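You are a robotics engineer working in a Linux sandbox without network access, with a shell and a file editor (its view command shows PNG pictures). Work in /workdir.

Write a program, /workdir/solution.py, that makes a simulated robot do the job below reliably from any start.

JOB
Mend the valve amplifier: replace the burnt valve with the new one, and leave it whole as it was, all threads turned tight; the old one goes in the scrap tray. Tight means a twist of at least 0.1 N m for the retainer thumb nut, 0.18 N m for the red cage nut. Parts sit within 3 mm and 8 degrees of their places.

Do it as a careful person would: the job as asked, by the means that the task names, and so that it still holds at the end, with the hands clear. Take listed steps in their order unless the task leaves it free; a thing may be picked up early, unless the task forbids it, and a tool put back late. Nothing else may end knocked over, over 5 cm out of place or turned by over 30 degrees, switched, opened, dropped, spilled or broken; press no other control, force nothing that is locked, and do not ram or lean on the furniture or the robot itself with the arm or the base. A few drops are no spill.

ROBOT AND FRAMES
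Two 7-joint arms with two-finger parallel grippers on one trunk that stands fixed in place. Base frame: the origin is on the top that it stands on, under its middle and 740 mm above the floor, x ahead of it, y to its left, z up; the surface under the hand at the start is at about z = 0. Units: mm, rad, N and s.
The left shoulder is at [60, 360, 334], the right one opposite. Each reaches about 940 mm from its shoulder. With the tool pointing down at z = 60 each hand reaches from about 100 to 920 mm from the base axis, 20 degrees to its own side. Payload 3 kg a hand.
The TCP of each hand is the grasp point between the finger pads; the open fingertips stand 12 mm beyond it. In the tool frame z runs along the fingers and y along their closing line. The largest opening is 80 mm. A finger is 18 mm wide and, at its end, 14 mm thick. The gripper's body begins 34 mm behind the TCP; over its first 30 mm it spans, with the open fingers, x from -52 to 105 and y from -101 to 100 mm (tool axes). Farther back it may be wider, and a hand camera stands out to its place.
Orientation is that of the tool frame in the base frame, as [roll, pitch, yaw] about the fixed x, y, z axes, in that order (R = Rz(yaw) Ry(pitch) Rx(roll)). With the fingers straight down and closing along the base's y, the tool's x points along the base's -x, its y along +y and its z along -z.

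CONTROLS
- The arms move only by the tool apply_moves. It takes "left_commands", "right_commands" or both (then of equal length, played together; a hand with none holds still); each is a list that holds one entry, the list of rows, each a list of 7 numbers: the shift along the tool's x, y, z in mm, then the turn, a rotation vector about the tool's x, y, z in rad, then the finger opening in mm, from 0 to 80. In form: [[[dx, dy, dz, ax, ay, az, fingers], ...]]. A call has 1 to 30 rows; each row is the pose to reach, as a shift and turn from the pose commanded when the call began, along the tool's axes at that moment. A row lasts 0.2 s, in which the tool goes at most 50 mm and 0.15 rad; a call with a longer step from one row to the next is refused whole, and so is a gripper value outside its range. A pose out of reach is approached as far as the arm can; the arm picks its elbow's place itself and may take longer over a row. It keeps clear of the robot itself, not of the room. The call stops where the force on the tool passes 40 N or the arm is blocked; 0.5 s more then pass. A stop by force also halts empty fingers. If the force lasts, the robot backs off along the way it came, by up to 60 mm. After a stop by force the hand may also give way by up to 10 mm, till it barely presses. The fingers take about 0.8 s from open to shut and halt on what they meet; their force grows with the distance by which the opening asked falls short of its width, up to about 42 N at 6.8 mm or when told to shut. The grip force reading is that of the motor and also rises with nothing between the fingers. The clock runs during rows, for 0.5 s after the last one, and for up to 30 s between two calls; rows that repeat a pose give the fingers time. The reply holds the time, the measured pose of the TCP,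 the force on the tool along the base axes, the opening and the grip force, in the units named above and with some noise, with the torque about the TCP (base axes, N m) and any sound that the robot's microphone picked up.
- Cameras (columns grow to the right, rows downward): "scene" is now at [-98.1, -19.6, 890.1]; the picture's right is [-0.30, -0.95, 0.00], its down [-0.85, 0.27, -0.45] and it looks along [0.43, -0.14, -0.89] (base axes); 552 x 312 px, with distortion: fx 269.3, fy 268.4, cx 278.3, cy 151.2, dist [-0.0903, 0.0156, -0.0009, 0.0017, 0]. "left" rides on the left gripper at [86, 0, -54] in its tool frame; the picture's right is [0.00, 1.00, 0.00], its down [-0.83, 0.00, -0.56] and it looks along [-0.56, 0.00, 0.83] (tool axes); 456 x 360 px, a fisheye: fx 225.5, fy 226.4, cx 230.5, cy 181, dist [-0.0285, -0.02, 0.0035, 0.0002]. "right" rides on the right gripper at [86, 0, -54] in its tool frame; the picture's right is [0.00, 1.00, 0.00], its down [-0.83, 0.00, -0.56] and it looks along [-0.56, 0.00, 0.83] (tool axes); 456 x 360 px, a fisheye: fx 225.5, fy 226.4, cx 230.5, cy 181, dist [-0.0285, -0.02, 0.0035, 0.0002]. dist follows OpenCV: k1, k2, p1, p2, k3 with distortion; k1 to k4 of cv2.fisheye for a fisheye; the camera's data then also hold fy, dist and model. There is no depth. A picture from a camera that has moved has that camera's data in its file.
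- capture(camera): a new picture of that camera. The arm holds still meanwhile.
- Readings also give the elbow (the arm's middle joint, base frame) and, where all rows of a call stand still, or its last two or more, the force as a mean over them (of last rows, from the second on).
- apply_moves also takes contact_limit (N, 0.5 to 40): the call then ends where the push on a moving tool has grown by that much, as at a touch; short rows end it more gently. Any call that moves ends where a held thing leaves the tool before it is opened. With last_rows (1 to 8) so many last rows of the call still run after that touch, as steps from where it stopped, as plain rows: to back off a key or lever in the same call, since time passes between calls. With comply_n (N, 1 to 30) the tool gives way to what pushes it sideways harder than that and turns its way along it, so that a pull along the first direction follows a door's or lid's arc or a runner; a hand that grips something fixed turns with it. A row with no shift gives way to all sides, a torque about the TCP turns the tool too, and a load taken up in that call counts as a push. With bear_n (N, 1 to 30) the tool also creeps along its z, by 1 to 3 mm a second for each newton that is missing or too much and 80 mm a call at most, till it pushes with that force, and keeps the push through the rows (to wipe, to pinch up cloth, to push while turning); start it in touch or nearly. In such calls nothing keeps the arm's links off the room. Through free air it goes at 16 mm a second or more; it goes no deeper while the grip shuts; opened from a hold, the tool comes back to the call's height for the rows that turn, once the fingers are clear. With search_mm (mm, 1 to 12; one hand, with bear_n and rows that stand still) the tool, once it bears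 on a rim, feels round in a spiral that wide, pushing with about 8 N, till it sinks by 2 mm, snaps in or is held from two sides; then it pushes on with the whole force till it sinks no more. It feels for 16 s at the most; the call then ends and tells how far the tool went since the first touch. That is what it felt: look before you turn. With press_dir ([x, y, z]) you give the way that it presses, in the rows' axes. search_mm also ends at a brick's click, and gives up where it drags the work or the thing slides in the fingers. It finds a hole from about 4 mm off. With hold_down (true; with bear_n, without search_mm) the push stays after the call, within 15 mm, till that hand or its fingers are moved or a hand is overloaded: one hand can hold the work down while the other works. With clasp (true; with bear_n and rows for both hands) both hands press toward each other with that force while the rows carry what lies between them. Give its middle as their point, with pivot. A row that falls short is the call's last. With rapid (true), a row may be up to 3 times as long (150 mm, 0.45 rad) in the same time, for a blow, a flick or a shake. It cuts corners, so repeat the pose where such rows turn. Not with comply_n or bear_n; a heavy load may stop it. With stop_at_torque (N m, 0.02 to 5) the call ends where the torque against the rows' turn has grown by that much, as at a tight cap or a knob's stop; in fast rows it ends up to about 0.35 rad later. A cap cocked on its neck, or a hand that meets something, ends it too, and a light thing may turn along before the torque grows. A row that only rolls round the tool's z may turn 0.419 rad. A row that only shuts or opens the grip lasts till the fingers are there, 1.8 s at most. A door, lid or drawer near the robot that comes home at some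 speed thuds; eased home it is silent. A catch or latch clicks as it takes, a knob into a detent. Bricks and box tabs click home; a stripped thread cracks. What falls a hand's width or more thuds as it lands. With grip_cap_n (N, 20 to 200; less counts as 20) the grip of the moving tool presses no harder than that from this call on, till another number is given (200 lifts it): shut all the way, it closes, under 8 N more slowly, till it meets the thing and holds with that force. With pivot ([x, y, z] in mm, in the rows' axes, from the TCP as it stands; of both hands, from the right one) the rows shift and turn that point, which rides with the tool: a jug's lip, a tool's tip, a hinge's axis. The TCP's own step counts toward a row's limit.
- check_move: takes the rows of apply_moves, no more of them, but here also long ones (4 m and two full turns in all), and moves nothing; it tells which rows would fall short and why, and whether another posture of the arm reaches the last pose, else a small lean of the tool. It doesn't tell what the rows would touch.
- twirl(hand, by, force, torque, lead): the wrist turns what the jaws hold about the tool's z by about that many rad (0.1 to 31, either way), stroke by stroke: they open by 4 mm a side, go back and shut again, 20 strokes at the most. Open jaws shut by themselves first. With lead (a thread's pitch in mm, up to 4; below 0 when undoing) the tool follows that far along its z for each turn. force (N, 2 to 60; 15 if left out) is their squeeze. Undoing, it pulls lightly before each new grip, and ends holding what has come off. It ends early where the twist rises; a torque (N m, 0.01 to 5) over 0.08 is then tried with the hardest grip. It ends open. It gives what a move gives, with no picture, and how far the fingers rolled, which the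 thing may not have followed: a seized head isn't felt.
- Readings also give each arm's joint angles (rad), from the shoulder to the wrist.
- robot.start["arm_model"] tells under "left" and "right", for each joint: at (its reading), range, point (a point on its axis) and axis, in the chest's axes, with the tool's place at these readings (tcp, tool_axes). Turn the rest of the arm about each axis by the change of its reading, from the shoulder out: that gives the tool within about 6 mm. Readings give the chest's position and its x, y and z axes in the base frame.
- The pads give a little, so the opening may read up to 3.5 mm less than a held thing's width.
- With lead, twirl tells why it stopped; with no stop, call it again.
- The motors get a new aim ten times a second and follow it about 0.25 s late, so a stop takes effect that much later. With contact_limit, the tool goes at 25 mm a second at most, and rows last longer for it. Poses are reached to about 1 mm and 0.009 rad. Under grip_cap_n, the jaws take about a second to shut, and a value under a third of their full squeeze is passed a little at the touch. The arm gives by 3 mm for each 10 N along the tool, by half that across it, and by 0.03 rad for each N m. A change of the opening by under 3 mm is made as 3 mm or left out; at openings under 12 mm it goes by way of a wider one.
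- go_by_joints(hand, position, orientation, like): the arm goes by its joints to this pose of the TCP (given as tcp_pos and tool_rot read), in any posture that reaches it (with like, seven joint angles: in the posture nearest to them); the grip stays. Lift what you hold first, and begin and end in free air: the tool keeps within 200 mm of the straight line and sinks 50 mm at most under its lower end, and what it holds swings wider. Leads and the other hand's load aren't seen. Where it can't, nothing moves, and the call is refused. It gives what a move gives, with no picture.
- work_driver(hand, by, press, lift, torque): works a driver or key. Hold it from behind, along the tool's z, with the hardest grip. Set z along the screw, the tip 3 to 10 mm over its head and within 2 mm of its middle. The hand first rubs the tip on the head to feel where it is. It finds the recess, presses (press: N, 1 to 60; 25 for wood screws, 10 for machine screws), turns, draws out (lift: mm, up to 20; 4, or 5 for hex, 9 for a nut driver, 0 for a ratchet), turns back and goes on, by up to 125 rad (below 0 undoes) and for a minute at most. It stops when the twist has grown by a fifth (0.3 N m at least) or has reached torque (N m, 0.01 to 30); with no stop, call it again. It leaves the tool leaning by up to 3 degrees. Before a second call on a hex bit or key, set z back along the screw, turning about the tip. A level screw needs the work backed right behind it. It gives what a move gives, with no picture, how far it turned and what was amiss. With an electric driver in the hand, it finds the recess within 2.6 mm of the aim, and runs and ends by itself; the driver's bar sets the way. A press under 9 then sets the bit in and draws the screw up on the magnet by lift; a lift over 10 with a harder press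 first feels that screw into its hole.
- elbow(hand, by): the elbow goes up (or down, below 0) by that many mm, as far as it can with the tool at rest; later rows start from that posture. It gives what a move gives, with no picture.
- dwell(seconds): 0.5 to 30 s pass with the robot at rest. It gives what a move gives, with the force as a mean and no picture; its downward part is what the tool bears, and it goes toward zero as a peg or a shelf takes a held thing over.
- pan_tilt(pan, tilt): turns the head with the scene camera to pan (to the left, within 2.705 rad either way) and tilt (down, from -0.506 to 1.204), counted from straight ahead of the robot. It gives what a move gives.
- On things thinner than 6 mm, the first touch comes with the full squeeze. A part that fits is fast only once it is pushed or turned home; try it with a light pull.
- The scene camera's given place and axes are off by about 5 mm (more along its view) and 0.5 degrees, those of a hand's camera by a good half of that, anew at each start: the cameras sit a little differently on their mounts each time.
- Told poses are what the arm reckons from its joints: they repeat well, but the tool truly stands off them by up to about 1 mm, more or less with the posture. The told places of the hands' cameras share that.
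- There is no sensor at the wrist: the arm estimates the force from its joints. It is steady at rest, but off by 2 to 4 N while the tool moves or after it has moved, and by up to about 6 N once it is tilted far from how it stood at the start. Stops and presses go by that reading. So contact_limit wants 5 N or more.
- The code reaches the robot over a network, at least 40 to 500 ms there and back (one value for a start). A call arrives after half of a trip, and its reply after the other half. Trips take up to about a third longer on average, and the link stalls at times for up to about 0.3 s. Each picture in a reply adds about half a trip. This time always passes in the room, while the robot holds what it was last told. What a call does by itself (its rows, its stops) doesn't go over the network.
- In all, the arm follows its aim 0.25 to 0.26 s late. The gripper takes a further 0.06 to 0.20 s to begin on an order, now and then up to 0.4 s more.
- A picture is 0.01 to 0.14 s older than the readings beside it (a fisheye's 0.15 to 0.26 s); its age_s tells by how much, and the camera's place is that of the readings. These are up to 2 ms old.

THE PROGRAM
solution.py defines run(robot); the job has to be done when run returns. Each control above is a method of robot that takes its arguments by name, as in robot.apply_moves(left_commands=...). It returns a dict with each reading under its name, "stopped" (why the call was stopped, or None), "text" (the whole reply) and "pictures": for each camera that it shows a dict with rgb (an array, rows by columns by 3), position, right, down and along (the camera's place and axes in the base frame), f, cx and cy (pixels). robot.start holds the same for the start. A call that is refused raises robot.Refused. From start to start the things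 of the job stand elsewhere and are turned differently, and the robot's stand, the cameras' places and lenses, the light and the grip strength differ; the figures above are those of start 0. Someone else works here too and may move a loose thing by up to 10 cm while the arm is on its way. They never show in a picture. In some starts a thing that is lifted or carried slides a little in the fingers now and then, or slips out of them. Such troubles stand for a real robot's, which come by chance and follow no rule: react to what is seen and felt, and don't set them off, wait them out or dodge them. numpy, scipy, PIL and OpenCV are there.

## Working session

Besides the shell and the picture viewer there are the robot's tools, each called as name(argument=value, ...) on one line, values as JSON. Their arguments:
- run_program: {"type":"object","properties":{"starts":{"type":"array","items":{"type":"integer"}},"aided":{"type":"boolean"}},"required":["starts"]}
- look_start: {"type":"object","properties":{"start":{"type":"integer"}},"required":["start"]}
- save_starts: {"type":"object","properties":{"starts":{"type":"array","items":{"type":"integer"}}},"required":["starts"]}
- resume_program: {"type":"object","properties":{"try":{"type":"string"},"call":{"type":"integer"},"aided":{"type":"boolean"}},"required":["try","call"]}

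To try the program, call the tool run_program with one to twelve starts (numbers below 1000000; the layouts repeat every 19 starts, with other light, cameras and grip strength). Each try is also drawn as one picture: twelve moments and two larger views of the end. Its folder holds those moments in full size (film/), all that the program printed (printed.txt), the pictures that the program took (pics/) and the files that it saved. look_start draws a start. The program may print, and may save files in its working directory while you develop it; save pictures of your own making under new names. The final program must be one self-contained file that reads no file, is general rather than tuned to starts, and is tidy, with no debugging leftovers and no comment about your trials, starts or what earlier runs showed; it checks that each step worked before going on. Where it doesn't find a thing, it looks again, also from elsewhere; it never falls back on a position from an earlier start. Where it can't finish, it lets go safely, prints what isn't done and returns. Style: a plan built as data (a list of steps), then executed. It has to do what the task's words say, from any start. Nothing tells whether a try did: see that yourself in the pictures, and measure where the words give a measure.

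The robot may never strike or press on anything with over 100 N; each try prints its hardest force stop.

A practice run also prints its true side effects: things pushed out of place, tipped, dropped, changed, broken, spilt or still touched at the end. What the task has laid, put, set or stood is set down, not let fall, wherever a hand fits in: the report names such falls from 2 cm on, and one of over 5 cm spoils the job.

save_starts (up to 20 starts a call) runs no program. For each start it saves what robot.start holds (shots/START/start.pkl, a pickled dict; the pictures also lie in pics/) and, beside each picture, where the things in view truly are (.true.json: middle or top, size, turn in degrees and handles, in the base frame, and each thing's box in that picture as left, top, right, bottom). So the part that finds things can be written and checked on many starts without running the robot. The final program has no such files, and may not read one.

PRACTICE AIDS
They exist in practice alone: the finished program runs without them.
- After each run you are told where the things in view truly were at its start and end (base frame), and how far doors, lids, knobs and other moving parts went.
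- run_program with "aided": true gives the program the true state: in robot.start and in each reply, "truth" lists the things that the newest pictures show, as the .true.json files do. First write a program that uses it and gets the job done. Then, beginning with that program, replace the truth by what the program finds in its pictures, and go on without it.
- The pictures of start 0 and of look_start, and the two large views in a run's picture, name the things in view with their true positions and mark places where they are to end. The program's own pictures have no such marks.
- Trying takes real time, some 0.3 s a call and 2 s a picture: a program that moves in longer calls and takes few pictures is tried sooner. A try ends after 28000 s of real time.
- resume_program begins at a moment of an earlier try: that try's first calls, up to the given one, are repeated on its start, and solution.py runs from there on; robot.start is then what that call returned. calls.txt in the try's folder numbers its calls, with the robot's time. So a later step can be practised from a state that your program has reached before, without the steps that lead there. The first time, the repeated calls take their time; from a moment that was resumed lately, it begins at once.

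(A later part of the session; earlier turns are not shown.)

```bash
cd /workdir && cut -c1-260 runs/013_start0/log.txt | grep -v TRUE | sed -n 1,230p | cut -c1-230 | awk 'NR<40 || NR>75' | head -150
```

```text
1 t4 find_amplifier.travel R [299.8, -600.0, 400.3] yaw 0 tilt 0 F [0.4, 0.6, 1.1] Tz 0.01 w 80.1 0.1   
3 t8 find_amplifier.overlook.move.travel L [365.6, -87.3, 336.1] yaw 0 tilt 15 F [0.0, 2.2, 0.8] Tz 0.27 w 80.1 0.1   
4 find_amplifier.overlook PIC left [297.0, -87.0, 411.0]
   > sightings ('red cage nut', [[305.8, -90.4, 178.0]])
   > match_outline ([305.8, -90.2, 161.0], -90.0, np.float64(0.36))
5 t12 find_amplifier.travel L [370.8, -68.8, 225.6] yaw 19 tilt 15 F [-1.3, 3.0, 0.9] Tz 0.21 w 80.1 0.1   
6 find_amplifier PIC left [305.0, -90.0, 301.0]
7 t16 find_amplifier.travel L [305.9, -90.8, 215.6] yaw -37 tilt 0 F [1.4, 2.5, 0.4] Tz 0.19 w 80.1 0.0   
8 find_amplifier PIC left [238.0, -38.0, 270.0]
9 t20 find_amplifier.travel L [301.6, -160.1, 226.1] yaw -93 tilt 15 F [1.2, 1.9, 2.1] Tz 0.25 w 80.1 0.1   
10 find_amplifier PIC left [306.0, -90.0, 300.0]
11 t25 find_amplifier.travel L [246.2, -125.8, 326.0] yaw -149 tilt 15 F [0.7, 3.1, 0.2] Tz -0.07 w 80.1 0.0   
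12 find_amplifier PIC left [306.0, -90.0, 400.0]
13 t30 find_amplifier.travel L [305.5, -90.4, 215.0] yaw 169 tilt 0 F [1.3, 1.5, -0.7] Tz 0.24 w 80.1 0.0   
14 find_amplifier PIC left [391.0, -107.0, 270.0]
15 t33 find_amplifier.travel L [252.0, -46.4, 225.7] yaw 141 tilt 15 F [1.0, 0.1, 0.0] Tz 0.06 w 80.1 0.1   
16 find_amplifier PIC left [306.0, -90.0, 301.0]
   > sightings ('red cage nut', [[305.8, -90.4, 178.0]])
   > sightings ('red cage nut', [[307.2, -89.6, 178.0]])
   > sightings ('red cage nut', [[304.3, -91.0, 178.0]])
   > sightings ('red cage nut', [[301.6, -89.0, 178.0]])
   > sightings ('red cage nut', [[301.6, -85.6, 178.0]])
   > sightings ('red cage nut', [[303.3, -83.8, 178.0]])
   > sightings ('red cage nut', [[305.2, -83.9, 178.0]])
   > sightings ('red cage nut', [[304.4, -87.4, 178.0]])
   > sightings ('red cage nut', [[304.6, -87.3, 178.0]])
   > sightings ('red cage nut', [[304.6, -87.4, 178.0]])
   > sightings ('red cage nut', [[304.6, -87.5, 178.0]])
   > sightings ('red cage nut', [[304.4, -87.5, 178.0]])
   > sightings ('red cage nut', [[304.6, -87.3, 178.0]])
   > sightings ('red cage nut', [[304.7, -87.3, 178.0]])
   > calibrate ([2.9, -2.0, -0.9], [-1.6, 0.7, -1.7], [304.5, -87.4, 178.0])
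   > sightings ('red cage nut', [[304.3, -87.4, 178.0]])
   > match_outline ([304.3, -87.2, 161.0], -90.0, np.float64(0.36))
18 t39 look_round.overlook.move.travel L [372.8, -281.6, 385.6] yaw 127 tilt 15 F [-0.3, 1.0, -1.5] Tz 0.04 w 80.1 0.1   
19 look_round.overlook PIC left [416.0, -336.0, 460.0]
20 look_round.overlook.can_move.reaches CHECK left hand would fall short: row 10, 11, 12 (row 10: joint 2, 7 at its end (1 is at the shoulder); short by 19.0 mm and 1.937 rad; another posture of the arm rea
22 t46 look_round.overlook.move.travel L [460.0, 123.9, 385.5] yaw -91 tilt 9 F [-1.1, 1.9, -0.5] Tz 0.12 w 80.1 0.1   
23 t48 look_round.overlook.move.travel L [481.9, 225.2, 385.3] yaw -56 tilt 15 F [-0.6, 2.1, 1.8] Tz 0.11 w 80.1 0.1   
60 t145 undo.lift L [303.9, -87.1, 203.1] yaw 33 tilt 0 F [-0.5, 0.9, -1.5] Tz -0.17 w 27.3 28.3   
61 t151 undo.park.move.travel L [444.0, 322.9, 56.0] yaw -90 tilt 0 F [0.1, 1.9, 0.4] Tz 0.17 w 5.2 0.2  STOP stopped in row 25 (left hand): the held thing left the tool; the commanded pose is now the measured one 
## Mishap: the left hand lost what it held.
62 t152 free_hands.fingers L [443.9, 323.0, 55.9] yaw -90 tilt 0 F [0.3, 2.0, 0.5] Tz 0.16 w 17.1 0.1   
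63 t154 free_hands.back_off L [443.5, 323.1, 85.2] yaw -90 tilt 0 F [0.6, 2.0, 1.1] Tz -0.05 w 17.1 0.0   
65 t157 undo.locate.overlook.move.travel L [443.9, 254.6, 69.4] yaw -90 tilt 15 F [-0.6, 3.7, 1.3] Tz 0.21 w 17.1 0.1   
66 undo.locate.overlook PIC left [444.0, 324.0, 144.0]
   > sightings ('red cage nut', [[444.0, 322.5, 17.3]])
67 t162 lift_off.move.travel L [303.5, -87.0, 195.0] yaw -90 tilt 0 F [0.8, 1.9, -1.4] Tz 0.18 w 71.8 0.0   
68 t164 lift_off.close_on.settle L [303.6, -87.0, 195.1] yaw -90 tilt 0 F [-1.2, 2.8, -0.9] Tz 0.19 w 71.8 0.1   
69 t165 lift_off.close_on.settle L [304.7, -87.6, 195.2] yaw -90 tilt 0 F [-0.6, 2.6, -0.7] Tz 0.17 w 71.8 0.0   
70 t167 lift_off.close_on.settle L [303.5, -87.2, 194.5] yaw -90 tilt 0 F [1.4, 1.6, 0.9] Tz 0.17 w 71.8 0.0   
71 t171 lift_off.close_on.feel L [304.2, -87.9, 145.6] yaw -90 tilt 0 F [-2.1, 3.2, -0.2] Tz 0.14 w 71.8 0.1 {'contact_limit': 8}  
72 t173 lift_off.close_on.grip.fingers L [304.0, -87.9, 145.8] yaw -90 tilt 0 F [-2.5, 2.5, -0.3] Tz 0.18 w 53.9 23.7 {'grip_cap_n': 25}  
73 t175 lift_off.lift L [304.2, -87.1, 185.5] yaw -90 tilt 0 F [0.8, 1.0, -4.2] Tz -0.16 w 53.9 24.0   
74 t182 lift_off.park.move.travel L [574.5, 452.3, 117.6] yaw -0 tilt 0 F [-0.1, 2.3, -3.8] Tz 0.22 w 53.9 24.2   
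75 t185 lift_off.park.feel L [574.7, 452.5, 93.9] yaw 0 tilt 0 F [-0.8, 3.0, 2.2] Tz 0.29 w 53.9 23.3 {'contact_limit': 8}  
76 t187 lift_off.park.release.fingers L [574.3, 452.4, 93.9] yaw -0 tilt 0 F [-1.2, 1.8, 0.3] Tz 0.14 w 71.8 0.1   
77 t188 lift_off.park.release.back_off L [574.3, 452.0, 132.4] yaw -0 tilt 0 F [0.2, 1.9, -0.8] Tz -0.12 w 71.8 0.0   
79 t192 lift_off.locate.overlook.move.travel L [642.3, 452.6, 276.7] yaw 0 tilt 15 F [-0.4, 3.0, 1.4] Tz 0.13 w 71.8 0.0   
80 lift_off.locate.overlook PIC left [574.0, 453.0, 351.0]
   > match_outline ([574.6, 452.0, 109.0], 0.3, np.float64(0.57))
82 t198 square_up.overlook.move.travel L [372.0, -152.0, 218.7] yaw 0 tilt 15 F [-0.7, 1.7, 0.6] Tz 0.18 w 71.8 0.0   
83 square_up.overlook PIC left [303.0, -152.0, 293.0]
   > sightings ('outer thumb nut', [[304.2, -121.6, 149.0]])
84 square_up.search.overlook.can_move.reaches CHECK left hand would fall short: row 10, 11, 12, 13 (row 10: the arm would meet the robot's body; short by 2.0 mm and 1.134 rad; another posture of the arm reaches t
85 square_up.search.overlook.can_move.reaches CHECK left hand would fall short: row 10, 11 (row 10: the arm would meet the robot's body; short by 3.0 mm and 1.326 rad; another posture of the arm reaches the last 
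87 t203 square_up.search.overlook.move.travel L [359.4, -111.8, 253.3] yaw 35 tilt 15 F [-0.2, 1.5, -0.1] Tz 0.15 w 71.8 0.0   
88 square_up.search.overlook PIC left [303.0, -152.0, 328.0]
   > sightings ('outer thumb nut', [[304.3, -121.8, 149.0]])
90 t209 square_up.search.overlook.move.travel L [340.1, -80.2, 253.9] yaw -58 tilt 15 F [0.7, 2.6, 0.3] Tz 0.16 w 71.8 0.2   
91 square_up.search.overlook PIC left [303.0, -21.0, 328.0]
   > sightings ('outer thumb nut', [])
92 square_up.search.overlook.can_move.reaches CHECK left hand would fall short: row 10, 11 (row 10: the arm would meet the robot's body; short by 2.0 mm and 0.541 rad; another posture of the arm reaches the last 
94 t216 square_up.search.overlook.move.travel L [235.2, -265.1, 253.8] yaw 166 tilt 15 F [1.4, 2.1, -0.7] Tz -0.07 w 71.8 0.0   
95 square_up.search.overlook PIC left [303.0, -281.0, 329.0]
   > sightings ('outer thumb nut', [[304.7, -183.7, 149.0], [304.6, -121.8, 149.0]])
   > sightings ('outer thumb nut', [[304.7, -183.7, 149.0]])
   > sightings ('outer thumb nut', [[304.6, -121.8, 149.0]])
97 t222 undo.grip_on_thread.centre_on.overlook.move.travel L [346.6, -233.5, 254.3] yaw -52 tilt 14 F [-0.7, 2.2, 0.7] Tz 0.12 w 71.8 0.0   
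98 t224 undo.grip_on_thread.centre_on.overlook.move.travel L [352.3, -232.1, 212.7] yaw -45 tilt 15 F [-0.2, 0.7, 2.3] Tz 0.15 w 71.8 0.0   
99 undo.grip_on_thread.centre_on.overlook PIC left [304.0, -183.0, 288.0]
   > sightings ('outer thumb nut', [[304.7, -183.0, 149.0]])
100 t231 undo.grip_on_thread.move.travel L [318.3, -197.5, 212.4] yaw 169 tilt 4 F [1.2, 0.7, 1.4] Tz 0.08 w 27.6 0.1   
101 t234 undo.grip_on_thread.move.travel L [303.2, -182.6, 167.1] yaw 108 tilt 0 F [0.6, 2.3, 0.8] Tz 0.25 w 27.6 0.1   
102 t236 undo.grip_on_thread.close_on.settle L [303.2, -182.6, 167.4] yaw 108 tilt 0 F [0.4, 2.2, 1.0] Tz 0.2 w 27.6 0.1   
103 t237 undo.grip_on_thread.close_on.settle L [305.0, -183.0, 168.8] yaw 108 tilt 0 F [1.5, 0.5, 0.4] Tz 0.04 w 27.6 0.0   
104 t239 undo.grip_on_thread.close_on.feel L [305.2, -183.4, 155.0] yaw 108 tilt 0 F [-2.0, 3.0, 5.4] Tz 0.27 w 27.6 0.0 {'contact_limit': 8}  
105 t241 undo.grip_on_thread.close_on.grip.fingers L [304.1, -184.0, 155.2] yaw 108 tilt 0 F [-3.3, 4.5, 6.2] Tz 0.14 w 15.7 42.0 {'grip_cap_n': 200}  
106 t243 undo.turn_nut.stroke L [304.1, -184.0, 155.2] yaw 108 tilt 0 F [-0.7, 3.3, 1.0] Tz 0.13 w 27.6 0.0   
107 t246 undo.turn_nut.stroke L [303.7, -183.8, 156.3] yaw 29 tilt 0 F [-2.1, 2.3, 6.0] Tz -0.07 w 15.7 41.8 {'grip_cap_n': 200}  
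108 t251 undo.turn_nut.stroke L [308.5, -182.1, 151.5] yaw 111 tilt 0 F [9.0, -2.4, -5.9] Tz 1.48 w 30.1 10.3   
109 t258 undo.turn_nut.stroke L [299.0, -178.8, 151.5] yaw -54 tilt 1 F [-0.6, 2.8, 0.3] Tz 0.09 w 0.0 31.4 {'grip_cap_n': 200} STOP stopped in row 11 (left hand): the held thing left the tool; the commanded pose is now the measur
## Mishap: stopped in row 11 (left hand): the held thing left the tool; the commanded pose is now the measured one.
110 t260 free_hands.fingers L [302.0, -176.4, 151.4] yaw -54 tilt 1 F [2.8, 10.7, -0.3] Tz -0.09 w 11.2 0.2   
111 t261 free_hands.back_off L [300.1, -179.2, 181.8] yaw -54 tilt 1 F [1.0, 3.3, -0.2] Tz -0.12 w 11.9 0.0   
113 t264 undo.grip_on_thread.centre_on.overlook.move.travel L [353.9, -231.2, 215.7] yaw -45 tilt 14 F [1.0, 1.1, -1.0] Tz 0.13 w 11.9 0.0   
114 undo.grip_on_thread.centre_on.overlook PIC left [305.0, -182.0, 290.0]
   > sightings ('outer thumb nut', [])
115 undo.grip_on_thread.centre_on.search.overlook.can_move.reaches CHECK left hand would fall short: row 11, 12 (row 11: the arm would meet the robot's body; short by 1.0 mm and 0.471 rad; another posture of the arm reaches the la
117 t272 undo.grip_on_thread.centre_on.search.overlook.move.travel L [236.6, -170.0, 285.3] yaw 169 tilt 15 F [1.0, 0.0, 1.5] Tz -0.04 w 11.9 0.1   
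118 undo.grip_on_thread.centre_on.search.overlook PIC left [305.0, -182.0, 361.0]
   > sightings ('outer thumb nut', [])
120 t279 undo.grip_on_thread.centre_on.search.overlook.move.travel L [339.9, -111.3, 285.5] yaw -59 tilt 15 F [-0.6, 3.0, 0.2] Tz 0.01 w 11.9 0.0   
121 undo.grip_on_thread.centre_on.search.overlook PIC left [305.0, -51.0, 360.0]
   > sightings ('outer thumb nut', [[324.0, -201.1, 149.6]])
122 t284 undo.grip_on_thread.move.travel L [328.1, -179.6, 285.5] yaw 155 tilt 3 F [-1.1, 1.6, 0.5] Tz 0.06 w 28.0 0.2   
123 t288 undo.grip_on_thread.move.travel L [324.7, -201.1, 170.8] yaw 108 tilt 1 F [0.3, 1.8, 3.8] Tz 0.24 w 28.0 0.1   
124 t290 undo.grip_on_thread.close_on.settle L [324.5, -201.1, 170.7] yaw 108 tilt 1 F [-1.7, 2.0, 3.3] Tz 0.11 w 28.0 0.0   
125 t291 undo.grip_on_thread.close_on.settle L [324.5, -201.2, 170.7] yaw 108 tilt 1 F [-1.3, 1.6, 2.2] Tz 0.06 w 28.0 0.0   
126 t293 undo.grip_on_thread.close_on.settle L [323.2, -201.0, 171.0] yaw 108 tilt 1 F [-2.6, 1.3, 4.2] Tz 0.12 w 28.0 0.1   
127 t294 undo.grip_on_thread.close_on.feel L [323.1, -201.0, 170.9] yaw 108 tilt 1 F [-0.8, 2.0, 2.8] Tz 0.09 w 28.0 0.1 {'contact_limit': 8} STOP stopped in row 2 (left hand): the force on the tool changed by as much as was asked
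128 t296 undo.grip_on_thread.close_on L [323.2, -200.9, 170.9] yaw 108 tilt 1 F [-0.9, 3.1, 1.9] Tz 0.07 w 28.0 0.1 {'contact_limit': 6} STOP stopped in row 2 (left hand): the force on the tool changed by as much as was asked; the
## Mishap: the fingers meet something on their way to the outer thumb nut.
129 t297 free_hands.fingers L [319.7, -202.1, 171.1] yaw 108 tilt 1 F [-6.5, 2.0, 0.7] Tz 0.07 w 39.2 0.0   
130 t298 free_hands.back_off L [323.2, -201.0, 200.5] yaw 108 tilt 1 F [-0.4, 2.8, 0.6] Tz -0.13 w 39.9 0.1   
131 undo.grip_on_thread.centre_on.overlook.can_move.reaches CHECK left hand would fall short: row 9, 10, 11 (row 9: joint 2, 7 at its end (1 is at the shoulder); short by 4.0 mm and 2.112 rad; another posture of the arm reache
133 t304 undo.grip_on_thread.centre_on.overlook.move.travel L [324.9, -263.9, 215.2] yaw -105 tilt 14 F [1.3, 1.1, 0.8] Tz 0.24 w 39.9 0.0   
134 t306 undo.grip_on_thread.centre_on.overlook.move.travel L [324.1, -270.3, 214.9] yaw -90 tilt 15 F [1.3, 4.1, 0.7] Tz 0.22 w 39.9 0.0   
135 undo.grip_on_thread.centre_on.overlook PIC left [326.0, -201.0, 290.0]
   > sightings ('outer thumb nut', [])
137 t313 undo.grip_on_thread.centre_on.search.overlook.move.travel L [285.1, -145.5, 285.8] yaw 125 tilt 15 F [1.1, 0.8, 0.4] Tz -0.07 w 39.9 0.1   
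138 undo.grip_on_thread.centre_on.search.overlook PIC left [326.0, -202.0, 360.0]
   > sightings ('outer thumb nut', [])
140 t319 undo.grip_on_thread.centre_on.search.overlook.move.travel L [349.1, -132.1, 285.3] yaw -86 tilt 10 F [0.8, 1.8, 0.5] Tz 0.15 w 39.9 0.0   
141 t322 undo.grip_on_thread.centre_on.search.overlook.move.travel L [361.1, -130.3, 285.1] yaw -59 tilt 15 F [-0.3, 2.9, 1.0] Tz 0.15 w 39.9 0.1   
142 undo.grip_on_thread.centre_on.search.overlook PIC left [326.0, -71.0, 360.0]
   > sightings ('outer thumb nut', [])
143 undo.grip_on_thread.centre_on.search.overlook.can_move.reaches CHECK left hand would fall short: row 10, 11 (row 10: the arm would meet the robot's body; short by 2.0 mm and 0.611 rad; another posture of the arm reaches the la
145 t329 undo.grip_on_thread.centre_on.search.overlook.move.travel L [257.6, -314.7, 285.7] yaw 166 tilt 15 F [0.8, 2.2, -0.9] Tz 0.02 w 39.9 0.0   
146 undo.grip_on_thread.centre_on.search.overlook PIC left [326.0, -331.0, 360.0]
   > sightings ('outer thumb nut', [[322.8, -202.8, 149.6]])
147 t334 undo.grip_on_thread.move.travel L [323.1, -202.9, 169.2] yaw 109 tilt 0 F [1.9, 2.4, 0.6] Tz 0.15 w 28.0 0.1   
148 t335 undo.grip_on_thread.close_on.settle L [323.1, -203.1, 169.5] yaw 109 tilt 0 F [1.0, 0.4, 0.3] Tz 0.08 w 28.0 0.0   
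149 t337 undo.grip_on_thread.close_on.feel L [323.1, -203.4, 162.9] yaw 109 tilt 0 F [1.6, 2.8, 0.5] Tz 0.04 w 28.0 0.0 {'contact_limit': 8} STOP stopped in row 4 (left hand): the force on the tool changed by as much as was asked;
150 t338 undo.grip_on_thread.close_on L [322.8, -203.9, 162.4] yaw 109 tilt 0 F [0.9, 2.6, 0.2] Tz 0.11 w 28.0 0.0 {'contact_limit': 6} STOP stopped in row 3 (left hand): the force on the tool changed by as much as was asked; the 
## Mishap: the fingers meet something on their way to the outer thumb nut.
151 t340 free_hands.fingers L [317.8, -205.5, 162.4] yaw 109 tilt 0 F [-10.0, -0.5, -0.4] Tz 0.12 w 38.5 0.1   
152 t341 free_hands.back_off L [323.3, -202.7, 192.1] yaw 109 tilt 0 F [1.1, 1.9, 1.1] Tz -0.06 w 39.9 0.1   
153 undo.grip_on_thread.centre_on.overlook.can_move.reaches CHECK left hand would fall short: row 9, 10, 11 (row 9: joint 7 at its end (1 is at the shoulder); short by 3.0 mm and 2.129 rad; another posture of the arm reaches t
155 t347 undo.grip_on_thread.centre_on.overlook.move.travel L [323.4, -265.1, 214.9] yaw -104 tilt 14 F [1.2, 2.7, 0.8] Tz 0.18 w 39.9 0.1   
156 t349 undo.grip_on_thread.centre_on.overlook.move.travel L [323.5, -271.0, 214.8] yaw -90 tilt 15 F [2.1, 3.8, -0.4] Tz 0.15 w 39.9 0.1   
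157 undo.grip_on_thread.centre_on.overlook PIC left [325.0, -201.0, 289.0]
   > sightings ('outer thumb nut', [])
159 t356 undo.grip_on_thread.centre_on.search.overlook.move.travel L [283.9, -145.3, 285.2] yaw 125 tilt 15 F [0.8, 1.0, 0.1] Tz -0.05 w 39.9 0.1   
160 undo.grip_on_thread.centre_on.search.overlook PIC left [324.0, -202.0, 360.0]
   > sightings ('outer thumb nut', [])
162 t362 undo.grip_on_thread.centre_on.search.overlook.move.travel L [347.4, -133.0, 284.8] yaw -87 tilt 10 F [0.4, 1.8, 0.7] Tz 0.09 w 39.9 0.2   
163 t365 undo.grip_on_thread.centre_on.search.overlook.move.travel L [359.2, -130.8, 284.7] yaw -59 tilt 15 F [-0.6, 1.8, 1.1] Tz 0.04 w 39.9 0.0   
164 undo.grip_on_thread.centre_on.search.overlook PIC left [324.0, -71.0, 359.0]
   > sightings ('outer thumb nut', [])
```

View /workdir/runs/013_start0/film.png

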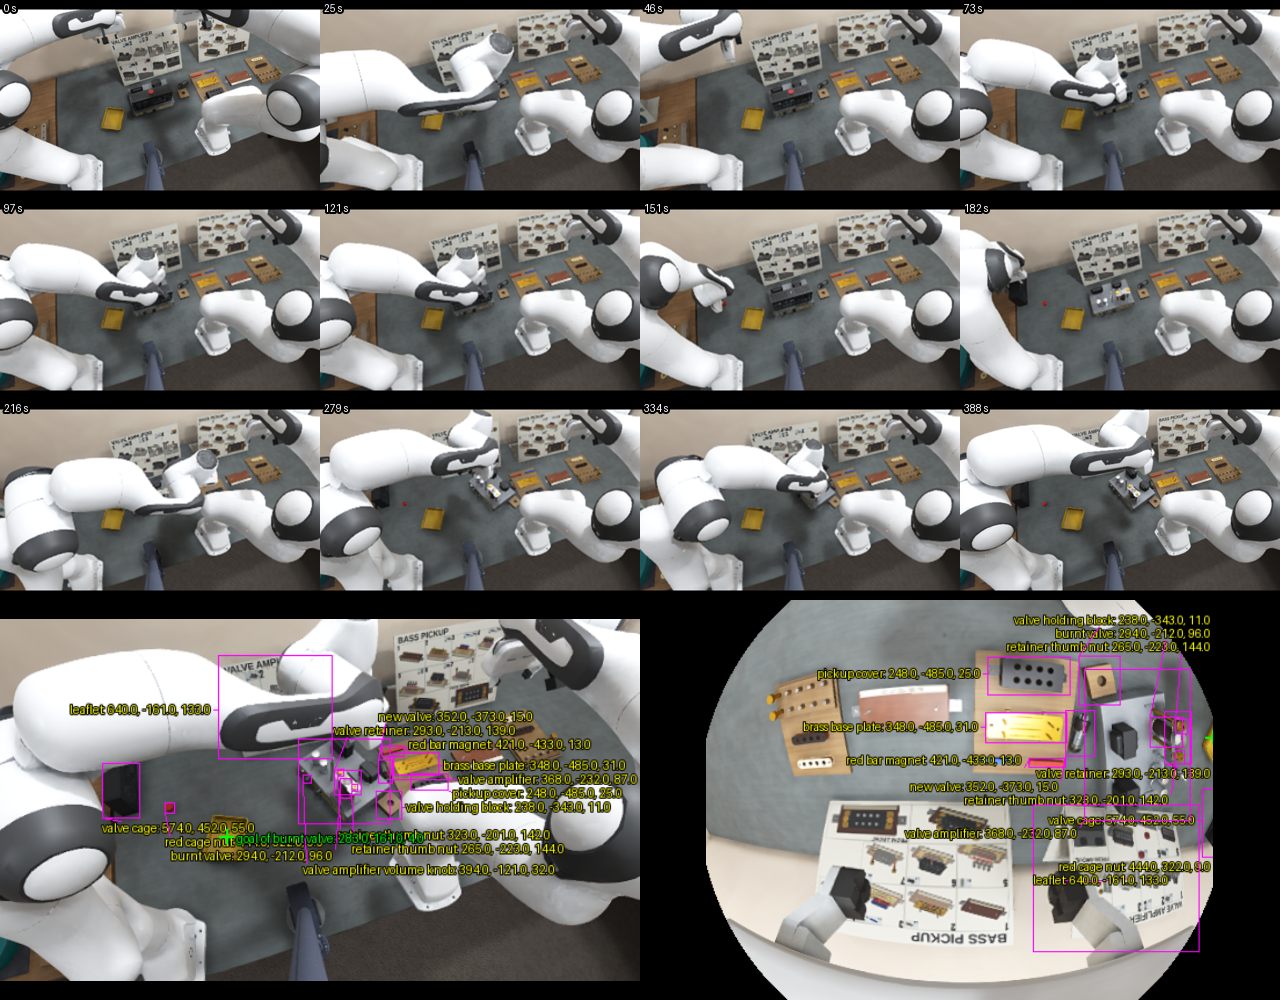

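```bash
cd /workdir && ls runs/013_start0 runs/013_start0/film | head -70 | tr '\n' ' '; echo; sed -n 100,112p runs/013_start0/calls.txt | cut -c1-700; grep -v TRUE runs/013_start0/log.txt | sed -n 40,76p | cut -c1-200
```

```text
runs/013_start0: c0004.pkl c0006.pkl c0008.pkl c0010.pkl c0012.pkl c0014.pkl c0016.pkl c0019.pkl c0024.pkl c0027.pkl c0030.pkl c0066.pkl c0080.pkl c0083.pkl c0088.pkl c0091.pkl c0095.pkl c0099.pkl c0114.pkl c0118.pkl c0121.pkl c0135.pkl c0138.pkl c0142.pkl c0146.pkl c0157.pkl c0160.pkl c0164.pkl c0168.pkl calls.txt film film.png log.txt pics printed.txt solution.py  runs/013_start0/film: 00_0s.png 01_25s.png 02_46s.png 03_73s.png 04_97s.png 05_121s.png 06_151s.png 07_182s.png 08_216s.png 09_279s.png 10_334s.png 11_388s.png 
100 230.7 s apply_moves
101 234.1 s apply_moves
102 235.7 s apply_moves
103 237.4 s apply_moves
104 239.3 s apply_moves
105 240.7 s apply_moves
106 242.8 s apply_moves
107 246.3 s apply_moves
108 250.6 s apply_moves
109 258.4 s apply_moves
110 259.7 s apply_moves
111 261.3 s apply_moves
112 261.7 s check_move
24 look_round.overlook PIC left [444.0, 283.0, 460.0]
26 t52 look_round.locate_tray.overlook.move.travel L [390.6, 133.3, 305.2] yaw -34 tilt 15 F [-0.8, 3.3, 0.0] Tz 0.3 w 80.1 0.1   
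27 look_round.locate_tray.overlook PIC left [334.0, 173.0, 380.0]
   > find_tray [283.4, 162.2, 4.0]
29 t57 undo.grip_on_thread.centre_on.overlook.move.travel L [353.1, -136.3, 243.8] yaw -45 tilt 15 F [0.0, 3.0, 0.4] Tz 0.23 w 80.1 0.1   
30 undo.grip_on_thread.centre_on.overlook PIC left [305.0, -87.0, 319.0]
   > sightings ('red cage nut', [[304.1, -87.4, 178.0]])
31 t63 undo.grip_on_thread.move.travel L [318.8, -102.4, 244.1] yaw 173 tilt 4 F [0.3, 2.4, -0.1] Tz 0.07 w 38.5 0.1   
32 t66 undo.grip_on_thread.move.travel L [303.3, -87.6, 198.1] yaw 113 tilt 0 F [0.6, 2.4, 0.9] Tz 0.11 w 38.5 0.1   
33 t68 undo.grip_on_thread.close_on.settle L [303.8, -87.8, 198.3] yaw 113 tilt 0 F [-0.5, 3.4, 0.0] Tz 0.08 w 38.5 0.0   
34 t69 undo.grip_on_thread.close_on.settle L [303.8, -87.9, 198.1] yaw 113 tilt 0 F [-0.1, 3.0, 1.2] Tz 0.12 w 38.5 0.0   
35 t71 undo.grip_on_thread.close_on.settle L [304.0, -87.3, 198.2] yaw 113 tilt 0 F [1.8, 1.3, 1.6] Tz 0.14 w 38.5 0.0   
36 t73 undo.grip_on_thread.close_on.feel L [303.8, -87.5, 176.1] yaw 113 tilt 0 F [-2.3, 2.1, 0.3] Tz 0.14 w 38.5 0.0 {'contact_limit': 8}  
37 t75 undo.grip_on_thread.close_on.grip.fingers L [303.9, -87.6, 175.5] yaw 113 tilt 0 F [-1.6, 3.5, 1.3] Tz 0.17 w 25.5 25.2 {'grip_cap_n': 30}  
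38 t77 undo.turn_nut.stroke L [303.8, -87.6, 175.4] yaw 113 tilt 0 F [-1.6, 3.4, 0.9] Tz 0.16 w 37.4 0.0   
39 t81 undo.turn_nut.stroke L [303.9, -87.3, 176.1] yaw 33 tilt 0 F [1.1, 2.4, 1.1] Tz 0.07 w 25.5 42.2 {'grip_cap_n': 200}  
40 t85 undo.turn_nut.stroke L [304.1, -87.1, 175.9] yaw 113 tilt 0 F [0.6, 2.2, 1.7] Tz 0.08 w 38.5 0.0   
41 t89 undo.turn_nut.stroke L [304.0, -87.6, 176.8] yaw 33 tilt 0 F [1.4, 2.4, 0.3] Tz -0.03 w 26.6 27.1 {'grip_cap_n': 30}  
42 t93 undo.turn_nut.stroke L [304.5, -87.5, 177.5] yaw 113 tilt 0 F [0.0, 1.8, 1.3] Tz 0.07 w 38.5 0.0   
43 t97 undo.turn_nut.stroke L [303.9, -87.4, 177.5] yaw 33 tilt 0 F [-0.5, 1.5, 0.0] Tz -0.07 w 27.3 27.7 {'grip_cap_n': 30}  
44 t101 undo.turn_nut.stroke L [304.3, -87.0, 177.8] yaw 112 tilt 0 F [0.7, 2.2, 0.0] Tz 0.19 w 38.1 0.0   
45 t105 undo.turn_nut.stroke L [304.2, -87.3, 178.5] yaw 33 tilt 0 F [-2.8, 2.9, 2.9] Tz 0.0 w 26.9 27.7 {'grip_cap_n': 30}  
46 t109 undo.turn_nut.stroke L [303.9, -87.8, 178.6] yaw 112 tilt 0 F [-0.8, 1.9, -1.0] Tz -0.01 w 38.1 0.1   
47 t113 undo.turn_nut.stroke L [303.6, -87.8, 179.5] yaw 33 tilt 0 F [-4.4, 2.9, 3.4] Tz -0.05 w 25.9 24.9 {'grip_cap_n': 30}  
48 t117 undo.turn_nut.stroke L [304.0, -87.8, 179.2] yaw 112 tilt 0 F [-0.6, 1.9, -0.6] Tz 0.12 w 37.8 0.0   
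49 t121 undo.turn_nut.stroke L [303.7, -87.8, 179.9] yaw 33 tilt 0 F [0.3, 5.2, 2.3] Tz -0.06 w 26.2 26.1 {'grip_cap_n': 30}  
50 t122 undo.comes_up L [303.7, -87.7, 179.9] yaw 33 tilt 0 F [3.0, 0.3, -6.5] Tz -0.03 w 26.2 25.6   
51 t123 undo.comes_up L [303.7, -87.8, 179.9] yaw 33 tilt 0 F [1.4, 3.3, 0.4] Tz -0.03 w 26.2 25.8   
52 t127 undo.turn_nut.stroke L [304.0, -87.4, 180.4] yaw 112 tilt 0 F [-1.3, 1.9, 0.9] Tz 0.08 w 38.1 0.0   
53 t131 undo.turn_nut.stroke L [303.7, -87.5, 181.4] yaw 33 tilt 0 F [-1.0, 1.3, 1.7] Tz 0.03 w 26.9 27.8 {'grip_cap_n': 30}  
54 t132 undo.comes_up L [303.7, -87.5, 181.4] yaw 33 tilt 0 F [0.9, -2.3, -7.4] Tz 0.03 w 26.9 27.1   
55 t133 undo.comes_up L [303.7, -87.5, 181.4] yaw 33 tilt 0 F [-0.1, 1.2, 0.5] Tz 0.03 w 26.9 27.4   
56 t137 undo.turn_nut.stroke L [303.9, -87.2, 181.1] yaw 112 tilt 0 F [0.6, 0.8, 0.5] Tz 0.01 w 38.1 0.0   
57 t141 undo.turn_nut.stroke L [304.2, -87.5, 181.9] yaw 33 tilt 0 F [0.7, 1.8, 1.4] Tz 0.01 w 27.3 28.0 {'grip_cap_n': 30}  
58 t142 undo.comes_up L [304.2, -87.2, 184.5] yaw 33 tilt 0 F [0.4, 1.2, 1.5] Tz -0.08 w 27.3 27.9   
59 t144 undo.comes_up.feel L [304.2, -87.3, 193.0] yaw 33 tilt 0 F [1.5, 1.5, 1.0] Tz -0.15 w 27.3 28.0 {'contact_limit': 8}  
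60 t145 undo.lift L [303.9, -87.1, 203.1] yaw 33 tilt 0 F [-0.5, 0.9, -1.5] Tz -0.17 w 27.3 28.3   
```

```bash
cd /workdir && sed -n 1,75p dev/e8.py; grep -n "def unscrew" -A32 dev/core.py
```

```text
def stroke(h,a_from,a_to,gap,dz=0.0,pull=0.0,drop=0.0,**kw):
    """open, go back to a_from, shut, turn to a_to; drop first lowers by that, dz shifts while open"""
    y=h.yaw; rows=[]
    if drop: rows.append([0,0,drop,0,0,0,h.opening])
    rows.append([0,0,drop,0,0,0,gap])
    up=dz-drop
    if dz: rows.append([0,0,-up,0,0,0,gap])
    rows+=h.roll_rows(0,a_from-y,gap,up)
    rows.append(rows[-1][:6]+[0])
    rows+=h.roll_rows(a_from-y,a_to-y,0,up)
    if pull: rows.append([0,0,-up-pull,0,0,rows[-1][5],0])
    if len(rows)>30:
        k=[i for i,r in enumerate(rows) if r[6]==0 and i>1][0]
        h.play(rows[:k]); base=np.array(rows[k-1][:6]+[0]); return h.play([np.array(r)-base for r in rows[k:]],**kw)
    return h.play(rows,**kw)

def unscrew(h,P,lo,hi,gap,pitch,rise,name,cap):
    total=0; drop=0; h.opening=gap
    h.travel(P+[0,0,30],pointing_down(lo),215); h.place(P+[0,0,0]); show(h,name+' at'); snap(h,name+'_at')
    h.fingers(0,grip_cap_n=cap); show(h,'shut')
    for k in range(40):
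        total+=hi-lo; pull=3.5 if total>4.0*2*math.pi else 0
        stroke(h,lo,hi,gap,dz=rise*(hi-lo)/2/math.pi if k else 0,pull=pull,drop=drop); drop=pull
        show(h,'%s %.2f'%(name,total/2/math.pi))
        if pull and h.pos[2]-h.aim[2]>-1.2: break
    snap(h,name+'_free'); tell(name[:3])
    return total

def set_down(h,spot,yaw,zt,name,gap,height=215):
    h.travel(level(spot,zt+40),pointing_down(yaw),height,step=35); snap(h,name+'_over'); show(h,name+' over')
    h.place(level(spot,zt+4)); h.go(level(spot,zt-1.5),step=2.8); show(h,name+' down')
    p=h.pos; h.go(p+[0,0,0]); h.fingers(gap); h.go(p+[0,0,45],step=25); snap(h,name+'_parked')
    return p

def pick(h,p,yaw,gap,name,cap,height=215):
    h.opening=gap
    h.travel(p+[0,0,45],pointing_down(yaw),height); snap(h,name+'_look')
    h.place(p+[0,0,0.2]); h.fingers(0,grip_cap_n=cap); show(h,name+' got'); h.go(p+[0,0,40],step=15); snap(h,name+'_lifted')

def screw_on(h,P,zfree,lo,hi,gap,rise,name,total,off,cap):
    Q=level(P,zfree)
    h.travel(Q+[0,0,25],pointing_down(hi),215,step=35); h.place(Q+off+[0,0,14]); snap(h,name+'_above'); tell(name[:3]); show(h,'above')
    h.go(Q+off+[0,0,5],step=3); show(h,'half')
    h.go(Q+off+[0,0,-1.2],step=3); show(h,'on'); 
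    if h.pos[2]-zfree>2:
        h.play([[0,0,0,0,0,0,0]]*3,bear_n=6,search_mm=4); show(h,'search')
    snap(h,name+'_on'); tell(name[:3])
    h.go(Q+[0,0,-1.2],step=3)
    h.roll_to(lo); show(h,'first'); done=hi-lo
    h.go(h.aim+[0,0,4.2]); show(h,'pulltest'); drop=3
    while done+hi-lo<total-2*math.pi*1.1:
        stroke(h,hi,lo,gap,dz=-rise*(hi-lo)/2/math.pi,drop=drop); drop=0; done+=hi-lo
    show(h,'%s run %.2f'%(name,done/2/math.pi)); snap(h,name+'_run'); tell(name[:3])
    for k in range(8):
        h.fingers(gap); h.roll_to(hi); h.place(P); h.fingers(0,grip_cap_n=cap); show(h,'grip')
        y=h.yaw
        st=h.play(h.roll_rows(0,lo-hi,0,step=0.2),stop_at_torque=0.2); done+=y-h.yaw; show(h,'%s tight %.2f'%(name,done/2/math.pi))
        if st:
            snap(h,name+'_t'); tell(name[:3])
            for j in range(3):
                if h.yaw-0.1>lo: h.play(h.roll_rows(0,-0.1,0,step=0.05)); show(h,'more')
            snap(h,name+'_t2'); tell(name[:3])
            break
    h.fingers(gap); show(h,'open'); h.go(h.aim+[0,0,30])

def run(robot):
    _truth(robot.start); L=Hand(robot,'left'); R=Hand(robot,'right')
    N=level(TRUTH['red cage nut']['centre'],0)
    R.travel(vec(400,-450,400),pointing_down(0),400)
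    L.travel(N+[0,0,330],pointing_down(0),380); snap(L,'s0')
    lo,hi=L.yaw_range(N)
    for i,(y,z,o) in enumerate([(hi,215,0),(rad(-45),260,25),(rad(-135),200,0),(lo,260,-30),(lo,200,0),(rad(-135),290,40),(rad(-45),200,0),(hi,290,0)][:5]):
        ax=pointing_down(y); L.roll_to(y); L.go(N+[0,0,z]+ax[:,0]*abs(o)+ax[:,1]*o,ax); L.play([[0,0,0,0,0,0,80]]); snap(L,f'cal{i}')
    E=[0,0.5,1.0,1.5,2.0,2.5][START%6]; off=E*heading(START*1.1); print('OFFSET',off)
```

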